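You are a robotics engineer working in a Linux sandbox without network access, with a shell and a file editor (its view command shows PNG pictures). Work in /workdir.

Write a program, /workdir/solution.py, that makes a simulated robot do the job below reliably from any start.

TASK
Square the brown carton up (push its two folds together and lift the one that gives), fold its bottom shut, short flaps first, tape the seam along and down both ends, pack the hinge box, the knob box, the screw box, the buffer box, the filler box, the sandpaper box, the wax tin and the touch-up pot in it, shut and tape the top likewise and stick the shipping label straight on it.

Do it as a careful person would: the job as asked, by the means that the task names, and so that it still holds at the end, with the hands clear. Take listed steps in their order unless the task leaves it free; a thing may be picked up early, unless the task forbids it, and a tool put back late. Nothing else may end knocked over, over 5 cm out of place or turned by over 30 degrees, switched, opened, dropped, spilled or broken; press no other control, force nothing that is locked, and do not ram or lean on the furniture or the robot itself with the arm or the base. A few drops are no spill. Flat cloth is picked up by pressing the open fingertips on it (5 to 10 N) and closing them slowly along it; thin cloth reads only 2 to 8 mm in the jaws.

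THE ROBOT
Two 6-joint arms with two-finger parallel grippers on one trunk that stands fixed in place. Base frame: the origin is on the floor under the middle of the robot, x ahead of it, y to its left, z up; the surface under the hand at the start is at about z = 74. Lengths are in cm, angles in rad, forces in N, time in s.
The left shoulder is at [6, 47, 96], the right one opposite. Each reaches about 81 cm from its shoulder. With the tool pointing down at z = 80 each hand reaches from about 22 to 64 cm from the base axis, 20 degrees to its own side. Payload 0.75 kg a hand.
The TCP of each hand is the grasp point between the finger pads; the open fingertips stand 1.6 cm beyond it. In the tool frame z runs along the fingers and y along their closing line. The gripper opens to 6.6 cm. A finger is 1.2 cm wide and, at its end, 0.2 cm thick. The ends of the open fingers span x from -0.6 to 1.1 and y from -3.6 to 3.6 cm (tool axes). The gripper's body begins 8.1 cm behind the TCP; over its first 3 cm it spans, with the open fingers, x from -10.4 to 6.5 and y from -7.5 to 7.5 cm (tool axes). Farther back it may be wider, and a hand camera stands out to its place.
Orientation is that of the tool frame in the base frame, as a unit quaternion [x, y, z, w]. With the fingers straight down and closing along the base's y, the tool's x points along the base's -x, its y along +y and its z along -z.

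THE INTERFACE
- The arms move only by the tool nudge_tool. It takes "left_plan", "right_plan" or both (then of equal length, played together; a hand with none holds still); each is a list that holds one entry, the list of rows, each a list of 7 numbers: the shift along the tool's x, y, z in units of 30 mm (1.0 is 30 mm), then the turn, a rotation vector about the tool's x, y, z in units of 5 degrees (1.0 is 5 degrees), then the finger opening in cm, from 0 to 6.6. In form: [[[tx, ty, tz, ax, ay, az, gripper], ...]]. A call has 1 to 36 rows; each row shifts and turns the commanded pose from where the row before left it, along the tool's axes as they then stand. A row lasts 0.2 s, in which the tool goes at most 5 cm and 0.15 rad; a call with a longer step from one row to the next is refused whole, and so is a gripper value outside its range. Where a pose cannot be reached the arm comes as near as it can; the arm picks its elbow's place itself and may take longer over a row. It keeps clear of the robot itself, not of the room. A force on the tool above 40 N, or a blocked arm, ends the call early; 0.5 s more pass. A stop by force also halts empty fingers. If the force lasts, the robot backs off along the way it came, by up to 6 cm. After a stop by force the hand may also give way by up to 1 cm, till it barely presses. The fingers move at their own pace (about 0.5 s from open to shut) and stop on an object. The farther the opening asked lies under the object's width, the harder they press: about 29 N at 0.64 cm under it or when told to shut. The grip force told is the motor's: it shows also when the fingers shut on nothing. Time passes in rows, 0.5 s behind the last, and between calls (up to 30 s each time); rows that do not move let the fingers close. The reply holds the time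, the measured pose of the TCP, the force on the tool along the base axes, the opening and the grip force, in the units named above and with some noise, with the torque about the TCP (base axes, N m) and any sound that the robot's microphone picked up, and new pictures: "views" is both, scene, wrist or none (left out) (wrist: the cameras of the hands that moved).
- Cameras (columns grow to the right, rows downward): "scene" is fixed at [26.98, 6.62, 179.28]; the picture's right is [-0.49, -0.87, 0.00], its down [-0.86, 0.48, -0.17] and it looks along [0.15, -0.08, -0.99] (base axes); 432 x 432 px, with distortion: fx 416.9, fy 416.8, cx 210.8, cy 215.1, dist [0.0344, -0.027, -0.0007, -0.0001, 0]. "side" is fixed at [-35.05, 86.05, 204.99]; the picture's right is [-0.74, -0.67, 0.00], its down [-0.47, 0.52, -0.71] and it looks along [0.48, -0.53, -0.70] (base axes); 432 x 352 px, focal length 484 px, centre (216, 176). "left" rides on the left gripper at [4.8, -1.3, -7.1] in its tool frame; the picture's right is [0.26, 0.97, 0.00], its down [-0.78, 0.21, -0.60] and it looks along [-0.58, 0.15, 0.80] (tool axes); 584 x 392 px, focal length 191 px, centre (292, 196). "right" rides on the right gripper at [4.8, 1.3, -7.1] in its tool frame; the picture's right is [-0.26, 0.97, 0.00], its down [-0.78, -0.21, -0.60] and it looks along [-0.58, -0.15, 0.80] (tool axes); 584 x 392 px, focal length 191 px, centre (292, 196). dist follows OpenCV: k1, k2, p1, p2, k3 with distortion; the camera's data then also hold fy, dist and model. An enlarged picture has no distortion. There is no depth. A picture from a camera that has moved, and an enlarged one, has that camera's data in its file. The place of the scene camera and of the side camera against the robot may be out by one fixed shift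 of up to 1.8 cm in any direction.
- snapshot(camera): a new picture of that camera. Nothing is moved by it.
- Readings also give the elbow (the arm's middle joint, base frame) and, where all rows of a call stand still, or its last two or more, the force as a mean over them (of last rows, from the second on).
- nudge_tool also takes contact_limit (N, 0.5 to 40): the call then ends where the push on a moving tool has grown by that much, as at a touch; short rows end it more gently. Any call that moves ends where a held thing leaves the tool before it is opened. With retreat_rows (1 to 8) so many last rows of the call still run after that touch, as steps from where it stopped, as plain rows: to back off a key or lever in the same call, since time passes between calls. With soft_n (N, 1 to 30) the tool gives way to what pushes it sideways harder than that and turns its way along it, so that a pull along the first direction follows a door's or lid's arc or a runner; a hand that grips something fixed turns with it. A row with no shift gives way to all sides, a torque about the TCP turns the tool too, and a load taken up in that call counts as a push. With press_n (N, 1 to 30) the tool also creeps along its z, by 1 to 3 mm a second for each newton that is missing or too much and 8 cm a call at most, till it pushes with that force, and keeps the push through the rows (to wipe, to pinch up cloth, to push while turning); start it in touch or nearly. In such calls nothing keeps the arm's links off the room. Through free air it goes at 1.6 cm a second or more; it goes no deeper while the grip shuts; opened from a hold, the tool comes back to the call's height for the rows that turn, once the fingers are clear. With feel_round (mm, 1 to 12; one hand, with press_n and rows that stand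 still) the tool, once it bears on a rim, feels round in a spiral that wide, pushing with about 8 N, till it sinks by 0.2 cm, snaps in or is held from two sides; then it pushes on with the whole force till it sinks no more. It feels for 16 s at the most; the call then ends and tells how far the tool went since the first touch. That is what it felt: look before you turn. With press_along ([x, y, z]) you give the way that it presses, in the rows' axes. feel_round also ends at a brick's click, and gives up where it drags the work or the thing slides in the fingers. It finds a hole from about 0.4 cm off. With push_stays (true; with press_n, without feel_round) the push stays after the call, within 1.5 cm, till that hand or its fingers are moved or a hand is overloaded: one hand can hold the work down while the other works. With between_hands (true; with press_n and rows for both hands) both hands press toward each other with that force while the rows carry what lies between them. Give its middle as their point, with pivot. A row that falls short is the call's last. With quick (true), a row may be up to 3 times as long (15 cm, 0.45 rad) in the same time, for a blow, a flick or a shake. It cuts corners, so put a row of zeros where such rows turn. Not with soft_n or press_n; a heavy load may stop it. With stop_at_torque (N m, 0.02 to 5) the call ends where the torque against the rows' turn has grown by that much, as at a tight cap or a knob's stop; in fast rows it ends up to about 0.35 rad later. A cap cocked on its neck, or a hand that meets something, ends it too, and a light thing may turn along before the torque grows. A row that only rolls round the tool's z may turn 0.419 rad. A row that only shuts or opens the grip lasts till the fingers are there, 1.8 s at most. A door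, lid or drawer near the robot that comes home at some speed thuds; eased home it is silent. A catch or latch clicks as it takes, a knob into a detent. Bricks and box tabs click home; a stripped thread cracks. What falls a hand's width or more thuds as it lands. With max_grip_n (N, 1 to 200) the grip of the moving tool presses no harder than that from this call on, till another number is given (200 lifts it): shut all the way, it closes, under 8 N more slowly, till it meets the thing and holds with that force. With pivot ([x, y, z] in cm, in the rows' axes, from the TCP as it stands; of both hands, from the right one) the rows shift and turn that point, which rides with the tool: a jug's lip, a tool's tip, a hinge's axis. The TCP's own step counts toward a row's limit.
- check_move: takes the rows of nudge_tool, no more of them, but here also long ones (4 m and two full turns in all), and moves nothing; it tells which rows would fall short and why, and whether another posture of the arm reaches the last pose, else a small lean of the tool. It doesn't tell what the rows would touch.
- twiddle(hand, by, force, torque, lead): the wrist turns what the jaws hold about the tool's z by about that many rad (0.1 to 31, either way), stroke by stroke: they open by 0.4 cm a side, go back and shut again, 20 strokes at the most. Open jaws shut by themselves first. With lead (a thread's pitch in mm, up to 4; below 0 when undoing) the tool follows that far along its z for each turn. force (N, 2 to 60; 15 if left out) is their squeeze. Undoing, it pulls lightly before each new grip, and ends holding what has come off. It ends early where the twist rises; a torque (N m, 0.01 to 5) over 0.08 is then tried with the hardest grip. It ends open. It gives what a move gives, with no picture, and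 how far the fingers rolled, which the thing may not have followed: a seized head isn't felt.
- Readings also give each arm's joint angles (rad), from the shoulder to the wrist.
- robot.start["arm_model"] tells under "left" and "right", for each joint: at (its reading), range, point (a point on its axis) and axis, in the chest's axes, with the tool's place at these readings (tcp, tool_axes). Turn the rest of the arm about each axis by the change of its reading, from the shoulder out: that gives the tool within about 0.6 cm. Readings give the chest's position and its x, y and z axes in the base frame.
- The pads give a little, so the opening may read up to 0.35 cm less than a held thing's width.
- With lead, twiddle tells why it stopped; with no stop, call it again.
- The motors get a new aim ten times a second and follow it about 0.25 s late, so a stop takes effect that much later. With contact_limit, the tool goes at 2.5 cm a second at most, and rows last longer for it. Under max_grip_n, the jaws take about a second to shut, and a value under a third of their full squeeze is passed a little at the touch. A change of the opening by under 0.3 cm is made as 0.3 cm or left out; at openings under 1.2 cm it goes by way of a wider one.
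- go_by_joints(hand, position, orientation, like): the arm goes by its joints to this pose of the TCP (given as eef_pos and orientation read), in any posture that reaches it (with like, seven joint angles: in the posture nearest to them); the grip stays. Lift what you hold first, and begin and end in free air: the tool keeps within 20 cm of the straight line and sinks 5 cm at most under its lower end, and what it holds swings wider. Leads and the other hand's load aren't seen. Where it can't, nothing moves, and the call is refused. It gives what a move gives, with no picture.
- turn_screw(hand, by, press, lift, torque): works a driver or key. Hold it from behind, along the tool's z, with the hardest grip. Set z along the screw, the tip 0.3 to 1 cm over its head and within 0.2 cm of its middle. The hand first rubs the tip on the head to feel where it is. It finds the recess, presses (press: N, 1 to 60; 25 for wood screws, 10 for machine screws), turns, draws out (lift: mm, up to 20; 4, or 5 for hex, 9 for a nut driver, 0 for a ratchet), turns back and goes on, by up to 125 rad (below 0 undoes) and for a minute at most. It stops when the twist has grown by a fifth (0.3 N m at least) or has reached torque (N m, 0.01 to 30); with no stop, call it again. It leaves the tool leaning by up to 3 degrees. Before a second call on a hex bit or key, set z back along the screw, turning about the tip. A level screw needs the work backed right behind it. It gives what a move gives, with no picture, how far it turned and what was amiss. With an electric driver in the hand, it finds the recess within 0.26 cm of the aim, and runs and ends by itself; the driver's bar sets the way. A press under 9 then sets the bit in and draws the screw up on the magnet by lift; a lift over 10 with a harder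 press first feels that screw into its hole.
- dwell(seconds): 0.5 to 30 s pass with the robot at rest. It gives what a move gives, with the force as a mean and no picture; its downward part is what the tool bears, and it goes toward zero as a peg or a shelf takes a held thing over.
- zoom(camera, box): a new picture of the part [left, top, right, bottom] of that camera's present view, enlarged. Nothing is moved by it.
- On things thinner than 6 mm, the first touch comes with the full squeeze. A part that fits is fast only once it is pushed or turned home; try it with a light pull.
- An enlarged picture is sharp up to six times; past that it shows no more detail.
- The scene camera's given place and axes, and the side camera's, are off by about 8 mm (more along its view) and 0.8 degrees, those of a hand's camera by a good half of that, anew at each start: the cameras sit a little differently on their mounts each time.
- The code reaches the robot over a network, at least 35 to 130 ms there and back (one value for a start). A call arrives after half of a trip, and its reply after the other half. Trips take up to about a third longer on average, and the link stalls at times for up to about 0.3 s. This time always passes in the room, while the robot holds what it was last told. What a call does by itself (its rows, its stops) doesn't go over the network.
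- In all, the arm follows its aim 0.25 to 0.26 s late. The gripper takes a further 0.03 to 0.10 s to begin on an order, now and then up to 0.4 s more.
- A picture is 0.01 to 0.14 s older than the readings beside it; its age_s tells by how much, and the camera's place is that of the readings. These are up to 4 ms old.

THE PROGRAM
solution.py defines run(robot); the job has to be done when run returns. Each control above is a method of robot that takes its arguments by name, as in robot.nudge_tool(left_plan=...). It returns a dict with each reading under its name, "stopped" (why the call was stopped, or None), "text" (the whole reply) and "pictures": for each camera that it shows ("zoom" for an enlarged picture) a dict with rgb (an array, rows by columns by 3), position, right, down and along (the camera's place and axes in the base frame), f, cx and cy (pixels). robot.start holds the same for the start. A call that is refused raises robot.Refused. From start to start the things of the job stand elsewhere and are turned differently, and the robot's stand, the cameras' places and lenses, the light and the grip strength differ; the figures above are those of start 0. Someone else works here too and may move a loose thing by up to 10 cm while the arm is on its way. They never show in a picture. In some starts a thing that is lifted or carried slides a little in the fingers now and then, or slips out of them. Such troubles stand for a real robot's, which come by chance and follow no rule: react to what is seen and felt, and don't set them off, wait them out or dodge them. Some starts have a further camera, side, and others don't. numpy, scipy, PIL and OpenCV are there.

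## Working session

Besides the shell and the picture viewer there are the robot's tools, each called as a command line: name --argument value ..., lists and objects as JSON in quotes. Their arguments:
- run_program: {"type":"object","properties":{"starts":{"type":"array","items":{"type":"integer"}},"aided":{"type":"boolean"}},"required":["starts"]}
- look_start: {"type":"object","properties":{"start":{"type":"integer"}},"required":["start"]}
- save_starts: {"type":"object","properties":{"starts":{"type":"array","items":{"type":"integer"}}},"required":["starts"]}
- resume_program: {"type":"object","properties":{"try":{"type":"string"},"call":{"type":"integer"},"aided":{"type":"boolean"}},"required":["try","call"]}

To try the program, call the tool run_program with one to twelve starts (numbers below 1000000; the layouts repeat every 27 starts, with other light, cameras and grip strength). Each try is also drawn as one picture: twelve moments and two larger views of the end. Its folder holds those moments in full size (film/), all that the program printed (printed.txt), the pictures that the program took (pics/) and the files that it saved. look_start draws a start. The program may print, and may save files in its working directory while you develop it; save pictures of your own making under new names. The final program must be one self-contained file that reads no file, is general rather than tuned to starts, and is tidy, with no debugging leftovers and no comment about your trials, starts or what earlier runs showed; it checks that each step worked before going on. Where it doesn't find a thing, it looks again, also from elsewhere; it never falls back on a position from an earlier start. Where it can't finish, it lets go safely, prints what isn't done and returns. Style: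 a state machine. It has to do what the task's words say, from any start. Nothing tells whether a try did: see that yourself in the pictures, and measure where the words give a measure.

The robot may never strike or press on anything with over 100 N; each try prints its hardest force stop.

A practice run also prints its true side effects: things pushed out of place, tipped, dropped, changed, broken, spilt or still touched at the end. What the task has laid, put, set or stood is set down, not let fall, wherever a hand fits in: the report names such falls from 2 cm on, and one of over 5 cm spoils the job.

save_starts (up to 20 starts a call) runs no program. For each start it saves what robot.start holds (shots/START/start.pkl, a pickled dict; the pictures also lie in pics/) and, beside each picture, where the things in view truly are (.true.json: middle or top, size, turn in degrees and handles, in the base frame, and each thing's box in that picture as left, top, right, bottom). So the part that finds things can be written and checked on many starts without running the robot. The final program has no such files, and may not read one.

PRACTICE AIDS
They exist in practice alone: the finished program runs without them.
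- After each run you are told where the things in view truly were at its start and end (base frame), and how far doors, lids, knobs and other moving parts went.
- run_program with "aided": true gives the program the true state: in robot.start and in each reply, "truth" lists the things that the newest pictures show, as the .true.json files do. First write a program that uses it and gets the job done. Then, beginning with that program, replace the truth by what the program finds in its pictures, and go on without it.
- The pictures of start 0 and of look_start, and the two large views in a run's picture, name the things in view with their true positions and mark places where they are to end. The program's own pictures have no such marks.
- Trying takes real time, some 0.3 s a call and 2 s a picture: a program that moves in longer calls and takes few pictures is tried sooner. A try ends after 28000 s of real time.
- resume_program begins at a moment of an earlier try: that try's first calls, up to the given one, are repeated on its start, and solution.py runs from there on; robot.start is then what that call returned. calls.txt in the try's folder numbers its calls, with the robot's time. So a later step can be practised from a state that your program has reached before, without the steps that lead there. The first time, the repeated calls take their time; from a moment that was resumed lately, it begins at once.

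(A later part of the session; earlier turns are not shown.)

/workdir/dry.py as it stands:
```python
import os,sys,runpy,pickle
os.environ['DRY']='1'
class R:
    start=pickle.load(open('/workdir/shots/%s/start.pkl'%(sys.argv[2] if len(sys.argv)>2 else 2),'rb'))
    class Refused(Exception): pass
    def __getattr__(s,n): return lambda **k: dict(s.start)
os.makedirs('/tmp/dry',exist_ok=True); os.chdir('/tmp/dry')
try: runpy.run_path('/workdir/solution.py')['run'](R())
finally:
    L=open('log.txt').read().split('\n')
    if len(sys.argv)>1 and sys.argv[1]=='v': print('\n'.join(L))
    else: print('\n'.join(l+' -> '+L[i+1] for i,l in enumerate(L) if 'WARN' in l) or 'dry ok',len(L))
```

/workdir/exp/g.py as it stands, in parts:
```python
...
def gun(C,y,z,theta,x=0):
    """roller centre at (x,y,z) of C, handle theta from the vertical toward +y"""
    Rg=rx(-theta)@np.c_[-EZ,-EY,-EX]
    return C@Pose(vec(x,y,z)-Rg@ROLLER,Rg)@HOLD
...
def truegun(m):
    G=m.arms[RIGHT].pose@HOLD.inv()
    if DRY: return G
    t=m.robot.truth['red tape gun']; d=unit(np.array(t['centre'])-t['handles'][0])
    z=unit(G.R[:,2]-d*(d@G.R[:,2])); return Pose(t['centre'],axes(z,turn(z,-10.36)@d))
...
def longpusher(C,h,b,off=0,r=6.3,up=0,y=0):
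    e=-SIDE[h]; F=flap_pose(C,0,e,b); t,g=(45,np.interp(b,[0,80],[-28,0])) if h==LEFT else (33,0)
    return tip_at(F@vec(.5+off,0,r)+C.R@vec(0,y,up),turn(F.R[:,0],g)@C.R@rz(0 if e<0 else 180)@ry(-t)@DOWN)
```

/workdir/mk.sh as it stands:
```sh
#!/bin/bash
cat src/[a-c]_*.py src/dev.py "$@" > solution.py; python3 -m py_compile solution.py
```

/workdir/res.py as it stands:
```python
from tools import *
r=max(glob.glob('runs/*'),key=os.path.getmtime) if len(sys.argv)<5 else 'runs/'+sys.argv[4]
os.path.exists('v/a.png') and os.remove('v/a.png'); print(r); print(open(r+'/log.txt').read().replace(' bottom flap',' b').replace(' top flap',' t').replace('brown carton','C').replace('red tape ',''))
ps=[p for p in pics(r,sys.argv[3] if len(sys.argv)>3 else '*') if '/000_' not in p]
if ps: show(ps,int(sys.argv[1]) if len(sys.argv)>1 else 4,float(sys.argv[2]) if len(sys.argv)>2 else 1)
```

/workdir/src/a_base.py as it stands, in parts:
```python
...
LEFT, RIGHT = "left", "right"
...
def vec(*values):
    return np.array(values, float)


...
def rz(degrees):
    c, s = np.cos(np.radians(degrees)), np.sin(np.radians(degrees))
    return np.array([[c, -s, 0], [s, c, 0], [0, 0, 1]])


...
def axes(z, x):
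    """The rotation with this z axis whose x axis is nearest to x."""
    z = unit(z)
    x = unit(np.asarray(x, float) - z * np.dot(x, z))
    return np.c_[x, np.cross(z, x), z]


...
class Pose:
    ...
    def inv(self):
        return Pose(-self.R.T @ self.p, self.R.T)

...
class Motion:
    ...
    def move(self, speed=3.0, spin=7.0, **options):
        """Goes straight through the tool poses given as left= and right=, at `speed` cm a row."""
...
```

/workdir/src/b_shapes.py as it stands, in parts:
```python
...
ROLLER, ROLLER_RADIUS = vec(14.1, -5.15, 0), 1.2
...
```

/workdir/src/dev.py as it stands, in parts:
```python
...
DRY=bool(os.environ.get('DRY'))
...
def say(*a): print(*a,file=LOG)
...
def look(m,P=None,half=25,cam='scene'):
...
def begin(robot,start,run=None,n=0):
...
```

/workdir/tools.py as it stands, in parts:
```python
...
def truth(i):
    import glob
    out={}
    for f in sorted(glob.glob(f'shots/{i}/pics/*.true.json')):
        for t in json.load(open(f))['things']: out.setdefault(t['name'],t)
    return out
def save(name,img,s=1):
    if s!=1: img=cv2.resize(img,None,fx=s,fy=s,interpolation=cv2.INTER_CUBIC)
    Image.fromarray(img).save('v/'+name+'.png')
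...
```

resume_program --try "050_start2" --call 126 --aided true

```text
start 2: the program ran to its end; ended at 275 s after 16 calls; force stops 0; side effects: kit carton back bottom is still touched; kit carton front bottom is still touched; kit gun is still touched; picture: runs/052_start2/film.png
truly, at the start (base frame, cm): brown carton middle [41.0, -3.5, 74.2], turned -90.0 degrees; hinge box middle [37.1, 13.9, 75.8], turned -92.0 degrees; brown carton inside top [36.5, -3.5, 82.8], turned -90.0 degrees; knob box middle [27.5, 25.7, 76.0], turned 158.0 degrees; screw box middle [65.2, 21.4, 75.4], turned -83.0 degrees; buffer box middle [35.7, 29.5, 75.1], turned -169.0 degrees; filler box middle [52.3, 16.1, 75.1], turned -78.0 degrees; sandpaper box middle [47.8, 30.5, 75.2], turned -45.0 degrees; wax tin middle [61.5, -5.5, 75.3], turned -15.0 degrees; touch-up pot middle [36.5, 22.1, 76.0], turned -11.0 degrees; shipping label middle [65.5, -28.0, 81.5], turned -90.0 degrees; brown carton back bottom flap middle [31.6, -20.5, 75.2], turned to 0.0 degrees (shut 90.0, open 0.0); brown carton front bottom flap middle [31.6, -3.5, 74.2], turned to 0.0 degrees (shut 90.0, open 0.0); end rail middle [39.0, 42.5, 84.3], turned -90.0 degrees; brown carton left bottom flap middle [32.0, 0.0, 74.9], turned to 0.0 degrees (shut 90.0, open 0.0); brown carton back wall middle [41.0, -20.5, 75.2], turned to 178.0 degrees (shut 90.0, open 0.0)
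truly, at the end (base frame, cm): brown carton middle [29.8, -13.9, 87.6], turned -36.0 degrees; hinge box middle [37.1, 13.9, 75.8], turned -92.0 degrees; brown carton inside top [35.0, -6.9, 92.1], turned -36.0 degrees; knob box middle [27.5, 25.7, 76.0], turned 158.0 degrees; screw box middle [65.2, 21.4, 75.4], turned -83.0 degrees; buffer box middle [35.7, 29.5, 75.1], turned -169.0 degrees; filler box middle [52.3, 16.1, 75.1], turned -78.0 degrees; sandpaper box middle [47.8, 30.5, 75.2], turned -45.0 degrees; wax tin middle [61.5, -5.5, 75.3], turned -15.0 degrees; touch-up pot middle [36.5, 22.1, 76.0], turned -11.0 degrees; shipping label middle [65.5, -28.0, 81.5], turned -90.0 degrees; brown carton left bottom flap middle [28.7, -2.4, 91.5], turned to 100.8 degrees (shut 90.0, open 0.0); red tape gun middle [37.7, -9.3, 108.2], turned 46.0 degrees; brown carton left wall middle [25.4, 0.2, 87.6], turned to 88.3 degrees (shut 90.0, open 0.0); brown carton front bottom flap middle [32.4, -10.4, 92.7], turned to 90.6 degrees (shut 90.0, open 0.0); brown carton back bottom flap middle [37.9, -3.7, 92.7], turned to 90.7 degrees (shut 90.0, open 0.0)
truly, parts that move: brown carton back bottom flap turns from 90 (shut) to 0 (open) degrees: 0 at the start, 0 to 90.7 on the way, 90.7 at the end; brown carton front bottom flap turns from 90 (shut) to 0 (open) degrees: 0 at the start, 0 to 90.6 on the way, 90.6 at the end; brown carton left bottom flap turns from 90 (shut) to 0 (open) degrees: 0 at the start, 0 to 100.9 on the way, 100.8 at the end; brown carton back wall turns from 90 (shut) to 0 (open) degrees: 178 at the start, 178 to 178 on the way, 178 at the end; brown carton left wall turns from 90 (shut) to 0 (open) degrees: 88.3 at the start, 88.3 to 88.3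 on the way, 88.3 at the end
```

```bash
cd /workdir; python3 res.py 4 0.8 | sed 's/back b.*gun/gun/'
```

```text
runs/052_start2
127 259.0  r tip [55.4 -20.7 102.7] err [0.5 -0.8 0. ] F [14 0 -2] g 2.20
    gun [54.1, -21.1, 99.1] yaw 140.0 tilt 92
    roller [  0.37 -13.74  -4.6 ]
129 260.8  r tip [55.2 -20.7 105.3] err [0.4 -0.8 -0.3] F [2 -2 -9] g 2.20
    gun [53.9, -21.2, 101.8] yaw 141.0 tilt 91
    roller [  0.08 -13.7   -1.96]
131 262.6  r tip [55.1 -20.5 108. ] err [0.3 -0.6 -0.2] F [-9 -4 -7] g 2.20
    gun [53.7, -21.0, 104.4] yaw 142.0 tilt 91
    roller [  0.1  -13.33   0.72]
133 264.2  r tip [54.3 -19.6 109.6] err [0.1 -0.2 -0.5] F [4 1 -5] g 2.20
    gun [52.9, -20.4, 106.0] yaw 143.0 tilt 90
    roller [ -0.1  -12.74   1.95]
135 266.7  r tip [51.4 -17.4 110. ] err [0.3 -0.3 -0. ] F [11 3 3] g 2.18
    gun [50.4, -18.3, 106.4] yaw 139.0 tilt 91
    roller [  0.37 -10.59   1.51]
137 268.9  r tip [48.3 -15.2 110.7] err [0.3 -0.4 -0. ] F [9 4 2] g 2.18
    gun [47.5, -16.4, 107.1] yaw 136.0 tilt 91
    roller [ 0.23 -8.28  1.48]
139 272.2  r tip [42.6 -10.8 111.6] err [0.2 -0.1 0.1] F [7 6 2] g 2.18 heard: rip
    gun [42.5, -12.7, 108.2] yaw 63.0 tilt 91
    roller [ 0.23 -4.43  1.48]
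141 275.0  r tip [37.7 -7.4 111.7] err [0.2 -0.1 0.1] F [4 2 -1] g 2.18 heard: rip
    gun [37.7, -9.3, 108.2] yaw 46.0 tilt 92
    roller [0.31 1.42 1.47]
```

View /workdir/v/a.png

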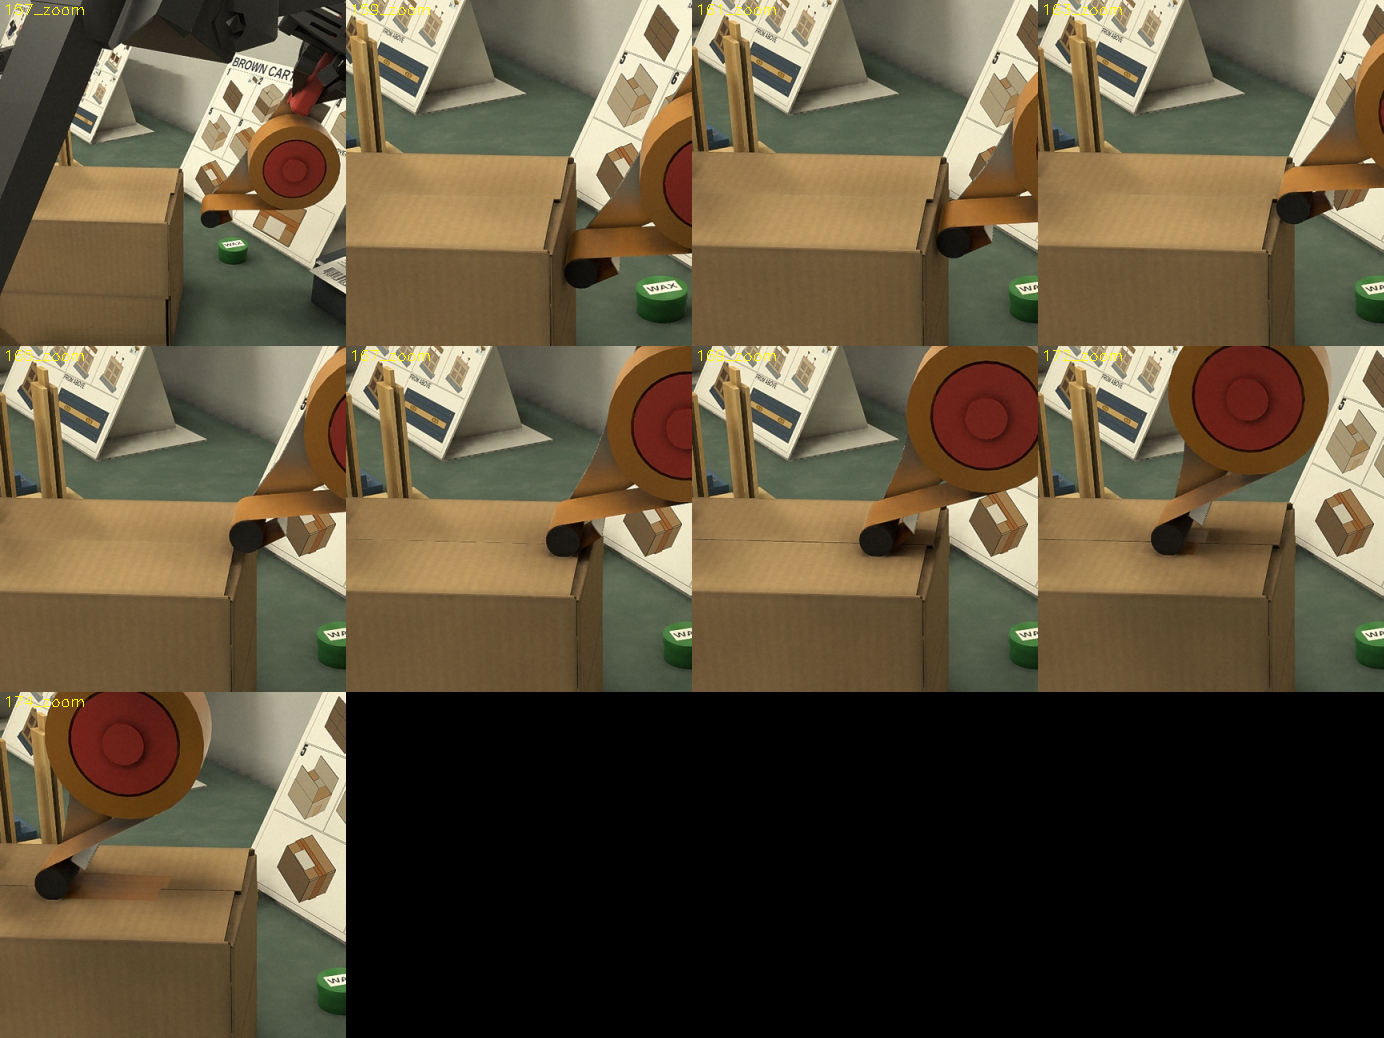

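```bash
cd /workdir; tail -1 runs/052_start2/calls.txt; cat > exp/e23.py <<'E'
def run(robot):
    m,L,R=begin(robot,2,'052_start2',142)
    C=Pose((34.95,-6.95,92.6),rz(54)); c=C.p
    def g(y,z,th): return gun(C,y-.3,z+.7,th,x=-.3)
    def see(y,cam='scene'):
        look(m,C@vec(0,y,0),15,cam)
        if not DRY and m.robot.truth['red tape gun']['n']==m.robot.n: say('    roller',C.inv()@truegun(m)@ROLLER)
    m.world=None
    m.move(left=[L.goal+vec(0,0,5)+C.R@vec(0,3,0),longpusher(C,LEFT,90,3,r=2,y=3)]); see(0)
    m.move(left=longpusher(C,LEFT,90,-1.5,r=2,y=0),speed=1,free=False)
    for way in([(7,.6,20),(11,.6,35)],[(13,.8,45)],[(13.4,.3,50),(12.6,-1.5,52)],[(12,-4.5,52)],[(12,-4.5,40)],[(12,-4.5,30)],[(12,-4.5,20)],[(16,-4.5,20)]):
        m.move(right=[g(*w) for w in way],speed=.6,spin=4,free=False); see(8)
    m.move(right=[g(17,6,20),g(-5,12,0)],left=L.goal+C.R@vec(4,0,8),free=False); see(0); see(8,'side')
    m.move(left=C@Pose((2,24,8),axes((0,-1,-.3),(0,0,1)))); look(m,cam='left')
E
./mk.sh exp/g.py exp/e23.py; python3 dry.py v
```

```text
142 275.2 s zoom
143 l tip [36.4  0.2 96.4] q [ 41  37  63  46  80 -93]
144 l tip [38.9 -1.6 91.9] q [ 41  46  54  46  79 -94]
145 r tip [ 21.3   4.7 110.2] q [ 91  21  64 -48  79  27]
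146 r tip [ 17.5   7.5 108.9] q [ 97  32  53 -56  88  25]
147 r tip [ 16.4   8.2 105.3] q [ 99  37  55 -61  89  27]
148 r tip [ 16.9   7.9 102.3] q [ 99  36  61 -62  86  32]
149 r tip [ 19.4   6.1 104.4] q [ 94  27  69 -54  78  34]
150 r tip [ 21.7   4.4 105.6] q [ 89  19  75 -46  70  34]
151 r tip [ 24.1   2.7 106.4] q [ 83  13  80 -37  62  32]
152 r tip [ 20.9   5.  106.4] q [ 87  17  74 -38  67  35]
153 l tip [41.2  1.7 99.9] q [ 37  44  42  45  92 -87] r tip [ 42.9 -11.  122.8] q [ 41  13  45   8  84 -11]
154 l tip [ 17.9   7.9 100.1] q [100  -2 134 -94  60 -51]
```

resume_program --try "052_start2" --call 142 --aided true

```text
start 2: the program ran to its end; ended at 314 s after 24 calls; force stops 0; side effects: kit gun is still touched; picture: runs/053_start2/film.png
truly, at the start (base frame, cm): brown carton middle [41.0, -3.5, 74.2], turned -90.0 degrees; hinge box middle [37.1, 13.9, 75.8], turned -92.0 degrees; brown carton inside top [36.5, -3.5, 82.8], turned -90.0 degrees; knob box middle [27.5, 25.7, 76.0], turned 158.0 degrees; screw box middle [65.2, 21.4, 75.4], turned -83.0 degrees; buffer box middle [35.7, 29.5, 75.1], turned -169.0 degrees; filler box middle [52.3, 16.1, 75.1], turned -78.0 degrees; sandpaper box middle [47.8, 30.5, 75.2], turned -45.0 degrees; wax tin middle [61.5, -5.5, 75.3], turned -15.0 degrees; touch-up pot middle [36.5, 22.1, 76.0], turned -11.0 degrees; shipping label middle [65.5, -28.0, 81.5], turned -90.0 degrees; brown carton back bottom flap middle [31.6, -20.5, 75.2], turned to 0.0 degrees (shut 90.0, open 0.0); brown carton front bottom flap middle [31.6, -3.5, 74.2], turned to 0.0 degrees (shut 90.0, open 0.0); end rail middle [39.0, 42.5, 84.3], turned -90.0 degrees; brown carton left bottom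 flap middle [32.0, 0.0, 74.9], turned to 0.0 degrees (shut 90.0, open 0.0); brown carton back wall middle [41.0, -20.5, 75.2], turned to 178.0 degrees (shut 90.0, open 0.0)
truly, at the end (base frame, cm): brown carton middle [30.5, -14.3, 87.6], turned -35.0 degrees; hinge box middle [37.1, 13.9, 75.8], turned -92.0 degrees; brown carton inside top [35.4, -7.2, 92.1], turned -35.0 degrees; knob box middle [27.5, 25.7, 76.0], turned 158.0 degrees; screw box middle [65.2, 21.4, 75.4], turned -83.0 degrees; buffer box middle [35.7, 29.5, 75.1], turned -169.0 degrees; filler box middle [52.3, 16.1, 75.1], turned -78.0 degrees; sandpaper box middle [47.8, 30.5, 75.2], turned -45.0 degrees; wax tin middle [61.5, -5.5, 75.3], turned -15.0 degrees; touch-up pot middle [36.5, 22.1, 76.0], turned -11.0 degrees; shipping label middle [65.5, -28.0, 81.5], turned -90.0 degrees; red tape gun middle [42.8, -12.7, 118.6], turned 134.0 degrees; brown carton left wall middle [25.7, -0.3, 87.6], turned to 88.3 degrees (shut 90.0, open 0.0); brown carton left bottom flap middle [29.1, -2.8, 91.5], turned to 100.8 degrees (shut 90.0, open 0.0); brown carton left top flap middle [25.7, -0.3, 78.7], turned to 0.5 degrees (shut 90.0, open 0.0); brown carton back bottom flap middle [38.3, -3.9, 92.7], turned to 90.6 degrees (shut 90.0, open 0.0)
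truly, parts that move: brown carton back bottom flap turns from 90 (shut) to 0 (open) degrees: 0 at the start, 0 to 90.7 on the way, 90.6 at the end; brown carton front bottom flap turns from 90 (shut) to 0 (open) degrees: 0 at the start, 0 to 90.6 on the way, 90.6 at the end; brown carton left bottom flap turns from 90 (shut) to 0 (open) degrees: 0 at the start, 0 to 100.9 on the way, 100.8 at the end; brown carton back wall turns from 90 (shut) to 0 (open) degrees: 178 at the start, 91.7 to 178 on the way, 91.7 at the end; brown carton left wall turns from 90 (shut) to 0 (open) degrees: 88.3 at the start, 88.3 to 88.3 on the way, 88.3 at the end; brown carton right bottom flap turns from 90 (shut) to 0 (open) degrees: 105.4 at the start, 105.3 to 105.4 on the way, 105.3 at the end; brown carton left top flap turns from 90 (shut) to 0 (open) degrees: 0.5 at the start, 0.5 to 0.5 on the way, 0.5 at the end
```

```bash
cd /workdir; python3 res.py 5 0.7 | sed 's/left b [0-9]* | left wall [0-9]* //'
```

```text
runs/053_start2
143 280.1  l tip [36.5 0.2 96.5] err [0. 0. 0.1] F [-8 7 -1] g 6.61
    back b 91 | back wall 92 | front b 91 | left b 101 C [29.3, -13.4, 87.6] yaw -37.0 tilt 90 gun [37.5, -9.3, 108.2] yaw 61.0 tilt 91
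    roller [0.01 1.76 1.52]
145 282.1  l tip [38.9 -1.7 93. ] err [0. -0.1 1.1] F [-8 7 5] g 6.61
146 289.9  r tip [21.2 4.8 110.2] err [-0.1 0.1 0. ] F [1 -10 -6] g 2.18 heard: rip, rip, rip
    back b 91 | back wall 92 | left b 101 | right b 105 C [29.3, -13.4, 87.6] yaw -37.0 tilt 90 gun [23.2, 1.4, 108.5] yaw -34.0 tilt 92
    roller [ 0.26 10.46  1.42]
148 292.5  r tip [17.3 7.7 108.5] err [-0.2 0.2 -0.4] F [1 -12 -7] g 2.18
    back b 91 | back wall 92 | left b 101 | right b 105 C [29.3, -13.4, 87.6] yaw -37.0 tilt 90 gun [19.6, 4.1, 107.6] yaw -34.0 tilt 92
    roller [ 0.19 12.52  1.42]
150 294.9  r tip [15.6 8.7 105.4] err [-0.8 0.4 0.1] F [-1 2 0] g 2.20 heard: rip
    back b 91 | back wall 92 | left b 101 | right b 105 C [29.9, -13.8, 87.6] yaw -36.0 tilt 90 gun [18.0, 5.0, 104.8] yaw -34.0 tilt 92
    roller [ 0.14 13.37 -0.87]
152 296.9  r tip [16.1 8.4 101.9] err [-0.8 0.5 -0.4] F [-4 14 -4] g 2.23
    back b 91 | back wall 92 | left b 101 | right b 105 C [29.9, -13.9, 87.6] yaw -36.0 tilt 90 gun [18.5, 4.8, 101.0] yaw -33.0 tilt 92
    roller [ 0.39 13.46 -5.  ]
154 299.1  r tip [18.6 6.5 103.9] err [-0.8 0.4 -0.5] F [-3 13 -3] g 2.23 heard: snap
    back b 91 | back wall 92 | left b 101 | right b 105 C [30.0, -13.9, 87.6] yaw -36.0 tilt 90 gun [20.7, 3.2, 102.2] yaw -33.0 tilt 92
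    roller [ 0.34 13.72 -4.92]
156 301.1  r tip [20.8 5. 105.4] err [-0.9 0.5 -0.3] F [-3 12 -1] g 2.23
    back b 91 | back wall 92 | left b 101 | right b 105 C [30.0, -14.0, 87.6] yaw -36.0 tilt 90 gun [22.4, 1.9, 103.0] yaw -32.0 tilt 92
    roller [ 0.19 14.23 -4.56]
158 303.1  r tip [23.3 3.2 106.5] err [-0.8 0.5 0.1] F [-2 11 0] g 2.25
    back b 91 | back wall 92 | left b 101 | right b 105 C [30.5, -14.3, 87.6] yaw -35.0 tilt 90 gun [24.4, 0.3, 103.6] yaw -32.0 tilt 91
    roller [-0.11 14.2  -3.94]
160 305.3  r tip [20.8 5. 106. ] err [-0.1 0. -0.4] F [0 -9 -7] g 2.25
    back b 91 | back wall 92 | left b 101 | right b 105 C [30.5, -14.3, 87.6] yaw -35.0 tilt 90 gun [22.0, 2.2, 103.2] yaw -33.0 tilt 91
    roller [-0.07 16.79 -4.38]
162 309.1  l tip [41.4 1.9 99.6] err [0.2 0.2 -0.3] F [-1 -1 -4] g 6.61 r tip [43. -11. 122.2] err [0.2 0. -0.6] F [-8 -6 -13] g 2.21
    back b 91 | back wall 92 | left b 101 | right b 105 C [30.5, -14.3, 87.6] yaw -35.0 tilt 90 gun [42.7, -12.7, 118.6] yaw 136.0 tilt 91
    roller [ 0.11 -3.49 12.31]
    back b 91 | back wall 92 | left b 101 | right b 105 C [30.5, -14.3, 87.6] yaw -35.0 tilt 90 gun [42.7, -12.7, 118.6] yaw 136.0 tilt 91
    roller [ 0.11 -3.49 12.31]
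165 314.0  l tip [18. 8.1 100.3] err [0.1 0.2 0.1] F [0 -2 3] g 6.61
    back b 91 | left b 101 | left t 0 | left wall 88 C [30.5, -14.3, 87.6] yaw -35.0 tilt 90 gun [42.8, -12.7, 118.6] yaw 134.0 tilt 91
```

View /workdir/v/a.png

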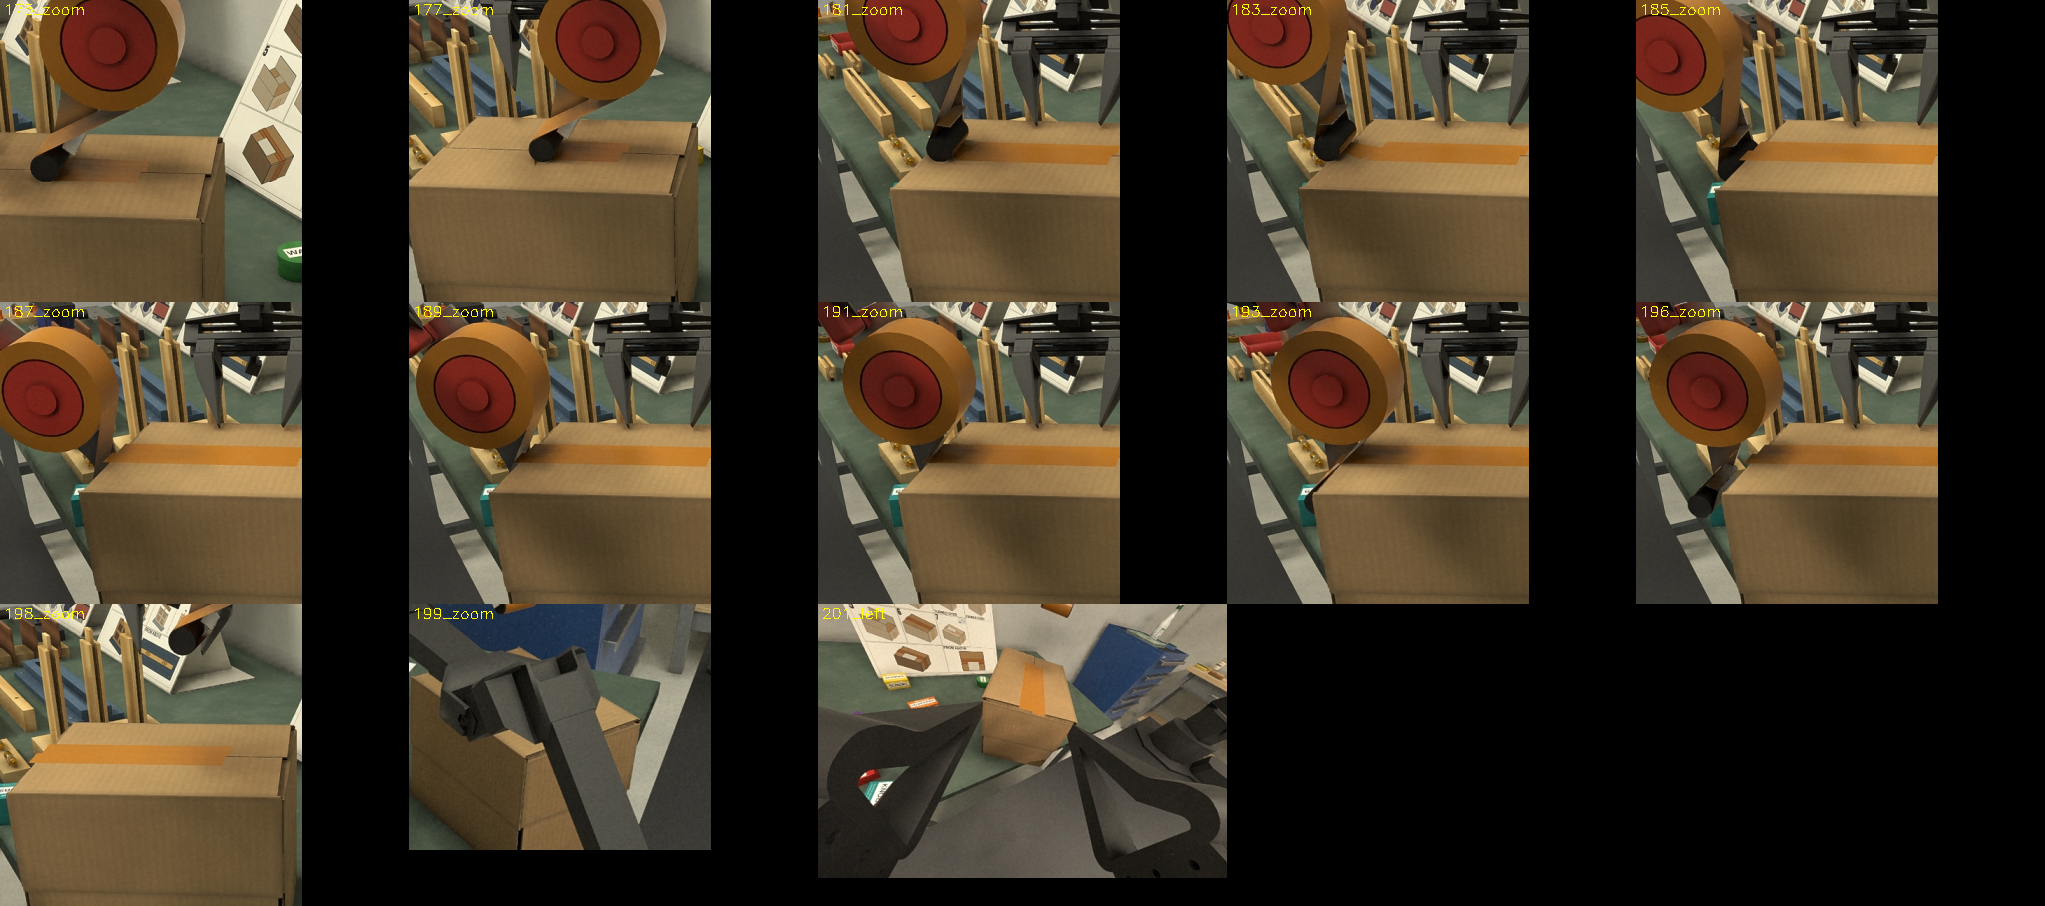

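```bash
cd /workdir; python3 - <<'E'
from PIL import Image
a=Image.open('runs/053_start2/pics/201_left.png').crop((220,50,400,240)).resize((720,760),Image.LANCZOS)
b=Image.open('runs/053_start2/pics/199_zoom.png'); b=b.resize((int(b.width*760/b.height),760),Image.LANCZOS)
c=Image.new('RGB',(720+b.width,760)); c.paste(a,(0,0)); c.paste(b,(720,0)); c.save('v/a.png')
E
grep -n "rip\|snap" runs/053_start2/printed.txt | head
```

```text
(no output)
```

View /workdir/v/a.png

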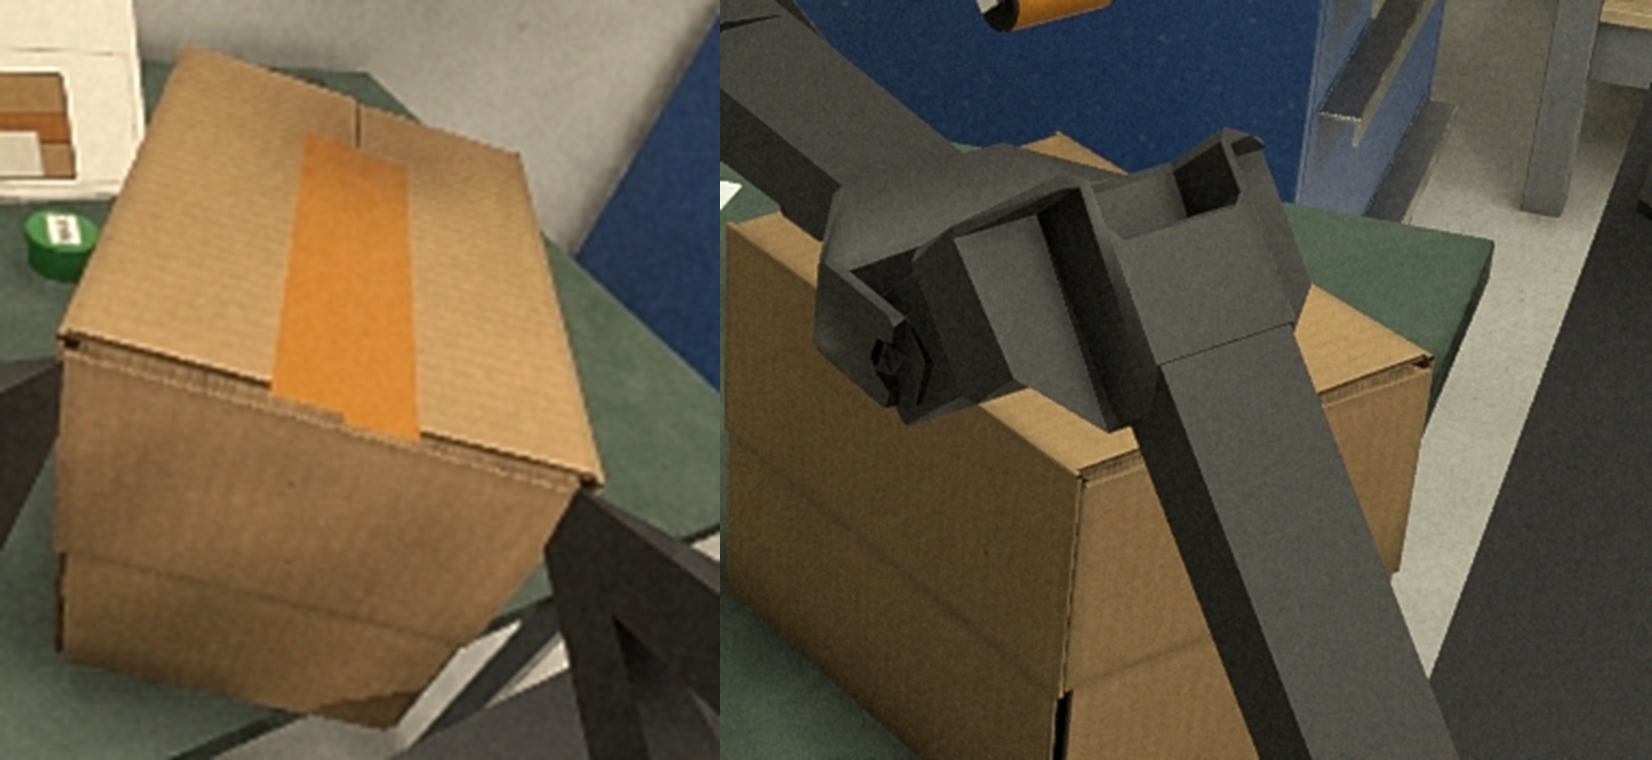

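```bash
cd /workdir; cat > exp/e22.py <<'E'
def run(robot):
    m,L,R=begin(robot,2,'050_start2',126)
    C=Pose((34.85,-7.04,92.6),rz(54)); c=C.p
    def g(y,z,th): return gun(C,y-.6,z+.7,th,x=-.3)
    def see(y,cam='scene',pic=True):
        look(m,C@vec(0,y,0),13,cam)
        if not DRY and m.robot.truth['red tape gun']['n']==m.robot.n: say('    roller',C.inv()@truegun(m)@ROLLER)
    m.world=None
    m.move(left=L.goal+vec(0,0,-.6),right=g(-16,-4.5,-48),spin=4,free=False); see(-10)
    for way in([(-12.4,-4.5,-48)],[(-11.4,-4.5,-48)],[(-10.4,-4.5,-48)],[(-10.4,-2,-48)],[(-10.8,0,-48),(-11.6,1.2,-42)],[(-11.3,1,-35),(-10.8,.2,-25)],[(-8,.2,-10),(2,.2,0)]):
        m.move(right=[g(*w) for w in way],speed=.6,spin=4,free=False); see(-10)
E
./mk.sh exp/g.py exp/e22.py; python3 dry.py v
```

```text
127 l tip [29.1 -2.9 90.8] q [ 73  23  92 -32  40  57] r tip [ 61.5 -24.6  97.9] q [  4  54  35  59  93 -30]
128 r tip [ 58.6 -22.5  97.9] q [  6  45  53  59  86 -36]
129 r tip [ 57.7 -21.9  97.9] q [  7  43  57  59  85 -37]
130 r tip [ 56.9 -21.4  97.9] q [  8  41  60  59  84 -38]
131 r tip [ 56.9 -21.4 100.4] q [  8  40  57  59  86 -35]
132 r tip [ 57.1 -21.4 105.2] q [  9  37  50  54  88 -30]
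133 r tip [ 53.4 -18.8 107.9] q [ 16  23  64  42  76 -33]
134 r tip [ 37.3  -7.1 111. ] q [51  2 83  2 55 -4]
```

resume_program --try "050_start2" --call 126 --aided true

```text
start 2: the program ran to its end; ended at 278 s after 16 calls; force stops 0; side effects: kit carton back bottom is still touched; kit carton front bottom is still touched; kit gun is still touched; picture: runs/054_start2/film.png
truly, at the start (base frame, cm): brown carton middle [41.0, -3.5, 74.2], turned -90.0 degrees; hinge box middle [37.1, 13.9, 75.8], turned -92.0 degrees; brown carton inside top [36.5, -3.5, 82.8], turned -90.0 degrees; knob box middle [27.5, 25.7, 76.0], turned 158.0 degrees; screw box middle [65.2, 21.4, 75.4], turned -83.0 degrees; buffer box middle [35.7, 29.5, 75.1], turned -169.0 degrees; filler box middle [52.3, 16.1, 75.1], turned -78.0 degrees; sandpaper box middle [47.8, 30.5, 75.2], turned -45.0 degrees; wax tin middle [61.5, -5.5, 75.3], turned -15.0 degrees; touch-up pot middle [36.5, 22.1, 76.0], turned -11.0 degrees; shipping label middle [65.5, -28.0, 81.5], turned -90.0 degrees; brown carton back bottom flap middle [31.6, -20.5, 75.2], turned to 0.0 degrees (shut 90.0, open 0.0); brown carton front bottom flap middle [31.6, -3.5, 74.2], turned to 0.0 degrees (shut 90.0, open 0.0); end rail middle [39.0, 42.5, 84.3], turned -90.0 degrees; brown carton left bottom flap middle [32.0, 0.0, 74.9], turned to 0.0 degrees (shut 90.0, open 0.0); brown carton back wall middle [41.0, -20.5, 75.2], turned to 178.0 degrees (shut 90.0, open 0.0)
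truly, at the end (base frame, cm): brown carton middle [29.3, -14.1, 87.6], turned -38.0 degrees; hinge box middle [37.1, 13.9, 75.8], turned -92.0 degrees; brown carton inside top [34.6, -7.2, 92.1], turned -38.0 degrees; knob box middle [27.5, 25.7, 76.0], turned 158.0 degrees; screw box middle [65.2, 21.4, 75.4], turned -83.0 degrees; buffer box middle [35.7, 29.5, 75.1], turned -169.0 degrees; filler box middle [52.3, 16.1, 75.1], turned -78.0 degrees; sandpaper box middle [47.8, 30.5, 75.2], turned -45.0 degrees; wax tin middle [61.5, -5.5, 75.3], turned -15.0 degrees; touch-up pot middle [36.5, 22.1, 76.0], turned -11.0 degrees; shipping label middle [65.5, -28.0, 81.5], turned -90.0 degrees; brown carton left bottom flap middle [28.4, -2.6, 91.5], turned to 100.8 degrees (shut 90.0, open 0.0); brown carton left wall middle [25.2, 0.1, 87.6], turned to 88.3 degrees (shut 90.0, open 0.0); red tape gun middle [35.6, -11.1, 107.2], turned -134.0 degrees; brown carton front bottom flap middle [31.9, -10.7, 92.7], turned to 90.1 degrees (shut 90.0, open 0.0); brown carton back bottom flap middle [37.6, -4.1, 92.7], turned to 90.7 degrees (shut 90.0, open 0.0)
truly, parts that move: brown carton back bottom flap turns from 90 (shut) to 0 (open) degrees: 0 at the start, 0 to 90.7 on the way, 90.7 at the end; brown carton front bottom flap turns from 90 (shut) to 0 (open) degrees: 0 at the start, 0 to 90.1 on the way, 90.1 at the end; brown carton left bottom flap turns from 90 (shut) to 0 (open) degrees: 0 at the start, 0 to 100.9 on the way, 100.8 at the end; brown carton back wall turns from 90 (shut) to 0 (open) degrees: 178 at the start, 178 to 178 on the way, 178 at the end; brown carton left wall turns from 90 (shut) to 0 (open) degrees: 88.3 at the start, 88.2 to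 88.3 on the way, 88.3 at the end
```

```bash
cd /workdir; python3 res.py 5 0.7 | sed 's/back b.*C \[/[/'
```

```text
runs/054_start2
127 258.2  l tip [29.2 -3.5 92.9] err [0. -0.5 2.1] F [-4 2 17] g 6.52 r tip [61.5 -24.6 97.5] err [0. 0. -0.4] F [-15 -1 -6] g 2.18
    [29.8, -14.0, 87.6] yaw -36.0 tilt 90 gun [58.9, -24.1, 94.6] yaw 143.0 tilt 90
    roller [  0.6  -15.56  -3.61]
129 260.2  r tip [59.2 -23.6 97.3] err [0.7 -1. -0.6] F [18 -4 -4] g 2.23 heard: rip
    [29.8, -14.0, 87.6] yaw -36.0 tilt 90 gun [56.9, -23.1, 94.2] yaw 141.0 tilt 91
    roller [  0.45 -13.95  -5.3 ]
131 261.5  r tip [58.7 -23.3 97.4] err [0.9 -1.4 -0.5] F [17 -4 -5] g 2.32
    [29.8, -14.0, 87.6] yaw -36.0 tilt 90 gun [56.4, -23.0, 94.0] yaw 141.0 tilt 91
    roller [  0.23 -13.84  -6.14]
133 262.7  r tip [58.4 -23.4 97.5] err [1.4 -2. -0.4] F [23 -5 -3] g 2.34
    [29.8, -14.0, 87.6] yaw -36.0 tilt 90 gun [56.2, -23.0, 94.2] yaw 140.0 tilt 92
    roller [  0.24 -13.74  -6.03]
135 264.5  r tip [57.8 -22.9 99.2] err [0.9 -1.5 -1.2] F [6 -4 -9] g 2.57
    [29.8, -14.0, 87.6] yaw -36.0 tilt 90 gun [55.8, -22.9, 95.7] yaw 148.0 tilt 95
    roller [ -0.59 -13.9   -5.41]
137 267.1  r tip [57.5 -22. 104. ] err [0.4 -0.5 -1.1] F [2 -1 -7] g 2.57
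    [29.8, -14.0, 87.6] yaw -36.0 tilt 90 gun [55.6, -22.1, 100.5] yaw 150.0 tilt 93
    roller [ -0.1  -13.83  -1.36]
139 270.0  r tip [53.9 -19.4 106.9] err [0.5 -0.6 -0.9] F [12 2 -2] g 2.56
    [29.8, -14.0, 87.6] yaw -36.0 tilt 90 gun [53.0, -20.4, 103.3] yaw 155.0 tilt 90
    roller [ -0.38 -13.95  -1.61]
141 278.0  r tip [37.5 -7.2 111.1] err [0.2 -0.1 0.1] F [6 4 3] g 2.23 heard: snap
    [29.3, -14.1, 87.6] yaw -38.0 tilt 90 gun [35.6, -11.1, 107.2] yaw -134.0 tilt 65
    roller [-8.2   2.94  1.89]
```

View /workdir/v/a.png

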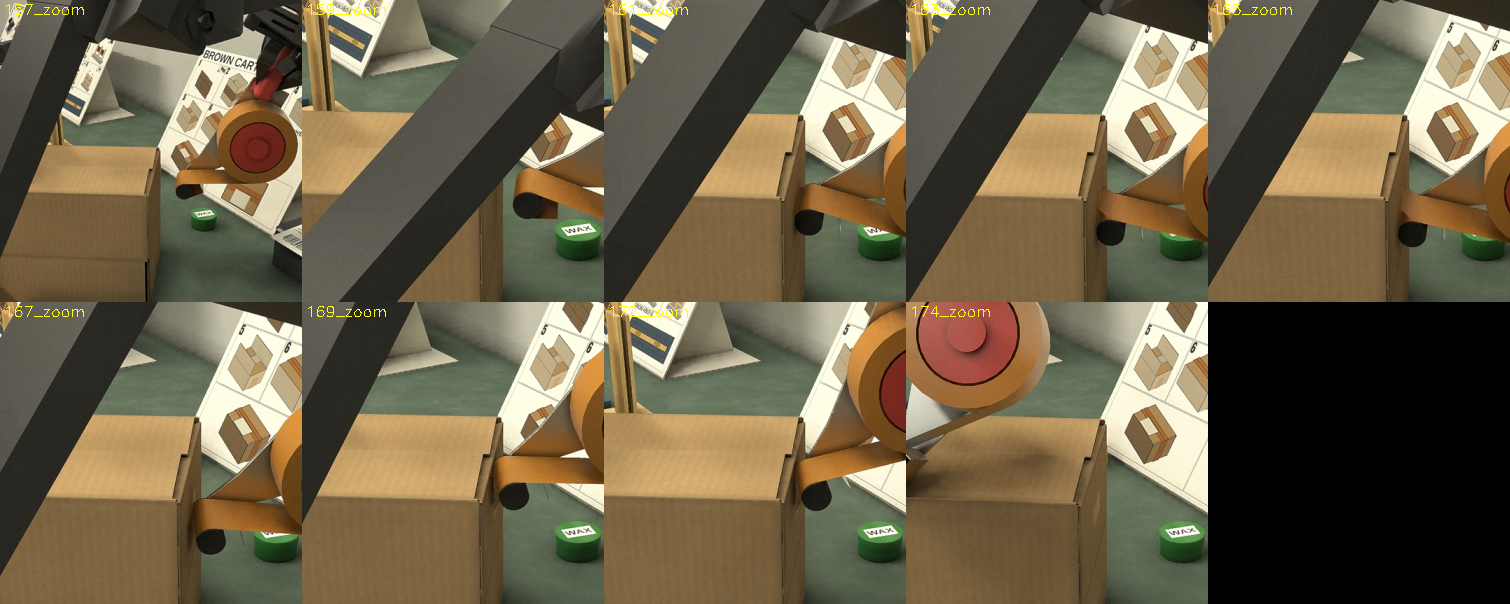

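```bash
cd /workdir; python3 - <<'E'
from PIL import Image,ImageEnhance
L=[('054','174',(230,130,400,380)),('054','167',(230,130,400,380)),('051','163',(262,120,432,370)),('052','172',(100,150,330,320)),('053','183',(60,130,290,300)),('053','185',(60,130,290,300))]
c=Image.new('RGB',(1500,1100)); x=y=0
for k,(r,n,b) in enumerate(L):
    a=Image.open(f'runs/{r}_start2/pics/{n}_zoom.png').crop(b); s=500/a.width if k>2 else 2.8; a=ImageEnhance.Color(a.resize((int(a.width*s),int(a.height*s)),Image.LANCZOS)).enhance(1.6)
    c.paste(a,(500*(k%3),710*(k//3)))
c.save('v/a.png')
E
```

```text
(no output)
```

View /workdir/v/a.png

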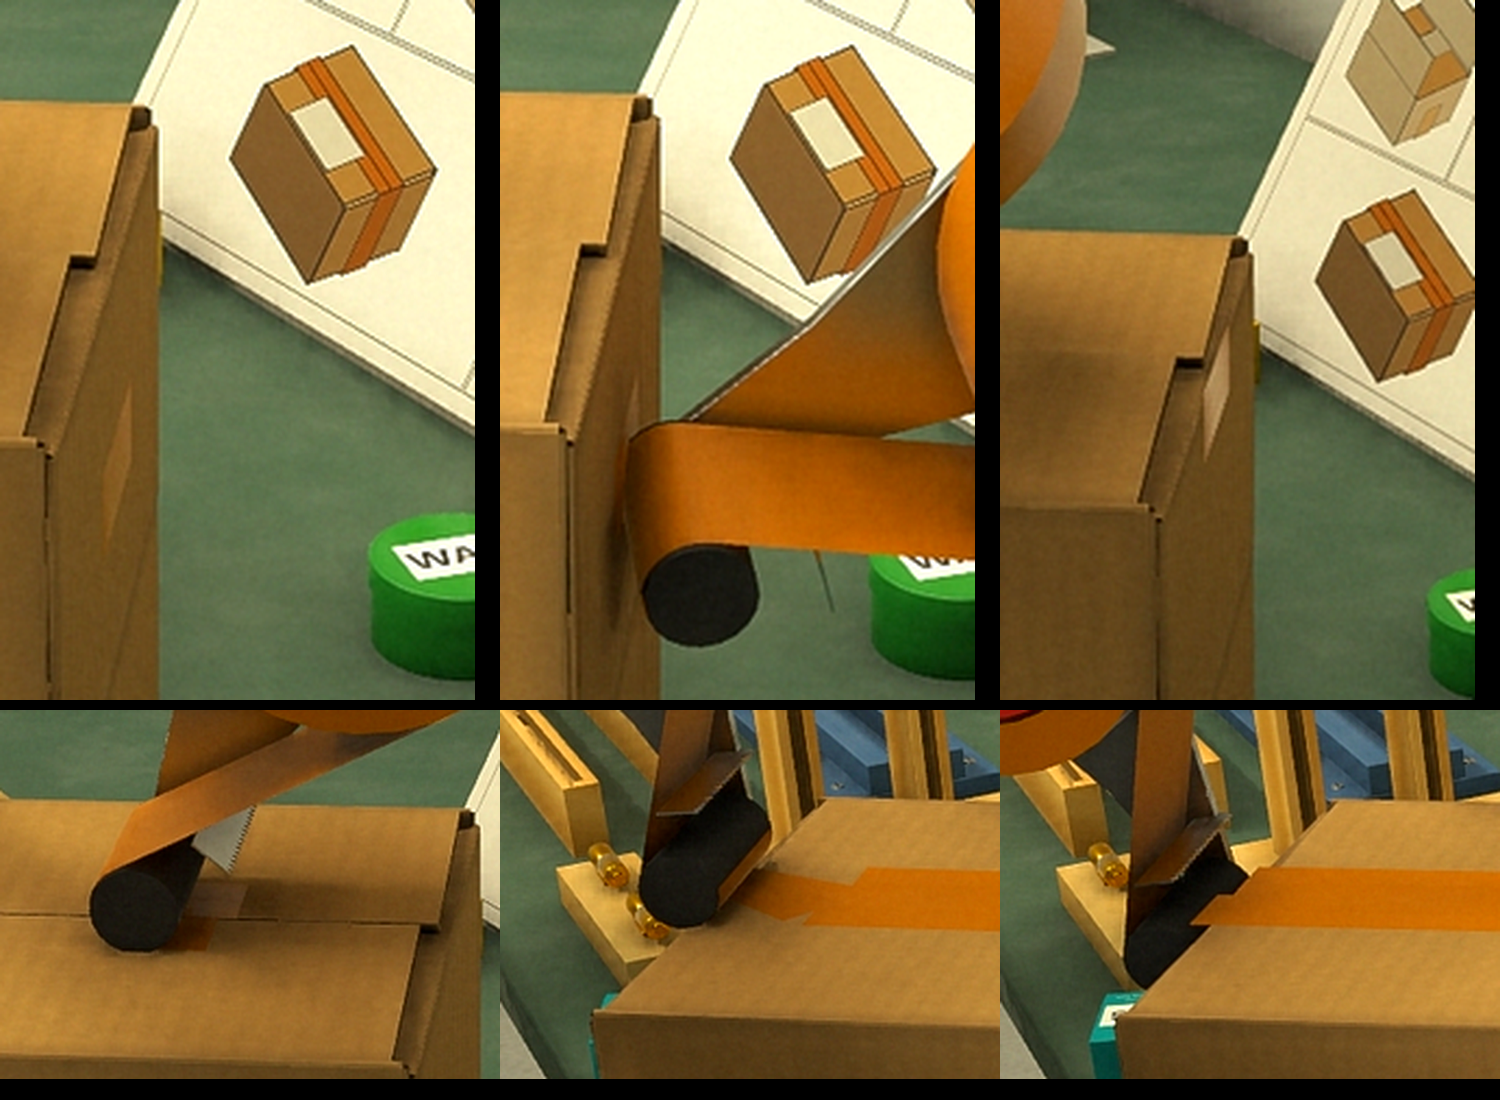

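```bash
cd /workdir; cat > exp/e22.py <<'E'
def run(robot):
    m,L,R=begin(robot,2,'050_start2',126)
    C=Pose((34.85,-7.04,92.6),rz(54)); c=C.p
    def g(y,z,th): return gun(C,y-.6,z+.7,th,x=-.3)
    def see(y,cam='scene'):
        look(m,C@vec(0,y,0),13,cam)
        if not DRY and m.robot.truth['red tape gun']['n']==m.robot.n: say('    roller',C.inv()@truegun(m)@ROLLER)
    def go(*way,speed=.7,spin=5):
        m.move(right=[g(*w) for w in way],speed=speed,spin=spin,free=False); return DRY or m.reply['text'].count('rip')-m.reply['text'].count('grip')
    def dab(y,z,th,n,d0=1.2):
        for d in d0+np.arange(4)*.5:
            r=go((y-n[0]*d,z-n[1]*d,th)); see(y)
            if r: return d
    m.world=None
    m.move(left=L.goal+vec(0,0,-.6),right=g(-15.5,-3.7,-50),spin=4,free=False)
    dab(-13.6,-3.7,-50,(-1,0))
    go((-14,-3,-50),(-14,0,-50))
    dab(-13.6,0,-50,(-1,0))
    go((-14.5,0,-50),(-14.5,3.5,-35),(-10.3,3.5,-15),speed=1.2); see(-10)
    d=dab(-10.3,1.5,-15,(0,1),.8)
    go((-6,1.5-d,-12),(2.5,1.5-d,-5),speed=1); see(0)
    m.move(left=[L.goal+vec(0,0,5)+C.R@vec(0,3,0),longpusher(C,LEFT,90,3,r=3,y=0)])
    m.move(left=longpusher(C,LEFT,90,-2.8,r=3,y=-2),speed=1,free=False)
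    go((6,1.5-d,5),(11,1.3-d,15),speed=1); see(8)
    go((11.5,2.5,25),(15,2.5,50),(15,-1.5,58),speed=1.2); see(10)
    dab(13.6,-1.5,58,(1,0),1.5)
    go((13.5,-1.5,58),(13.5,-4.7,58))
    d=dab(13.6,-4.7,58,(1,0),1.5)
    go((12.3,-4.7,35)); see(10)
E
./mk.sh exp/g.py exp/e22.py; python3 dry.py
```

```text
dry ok 16
```

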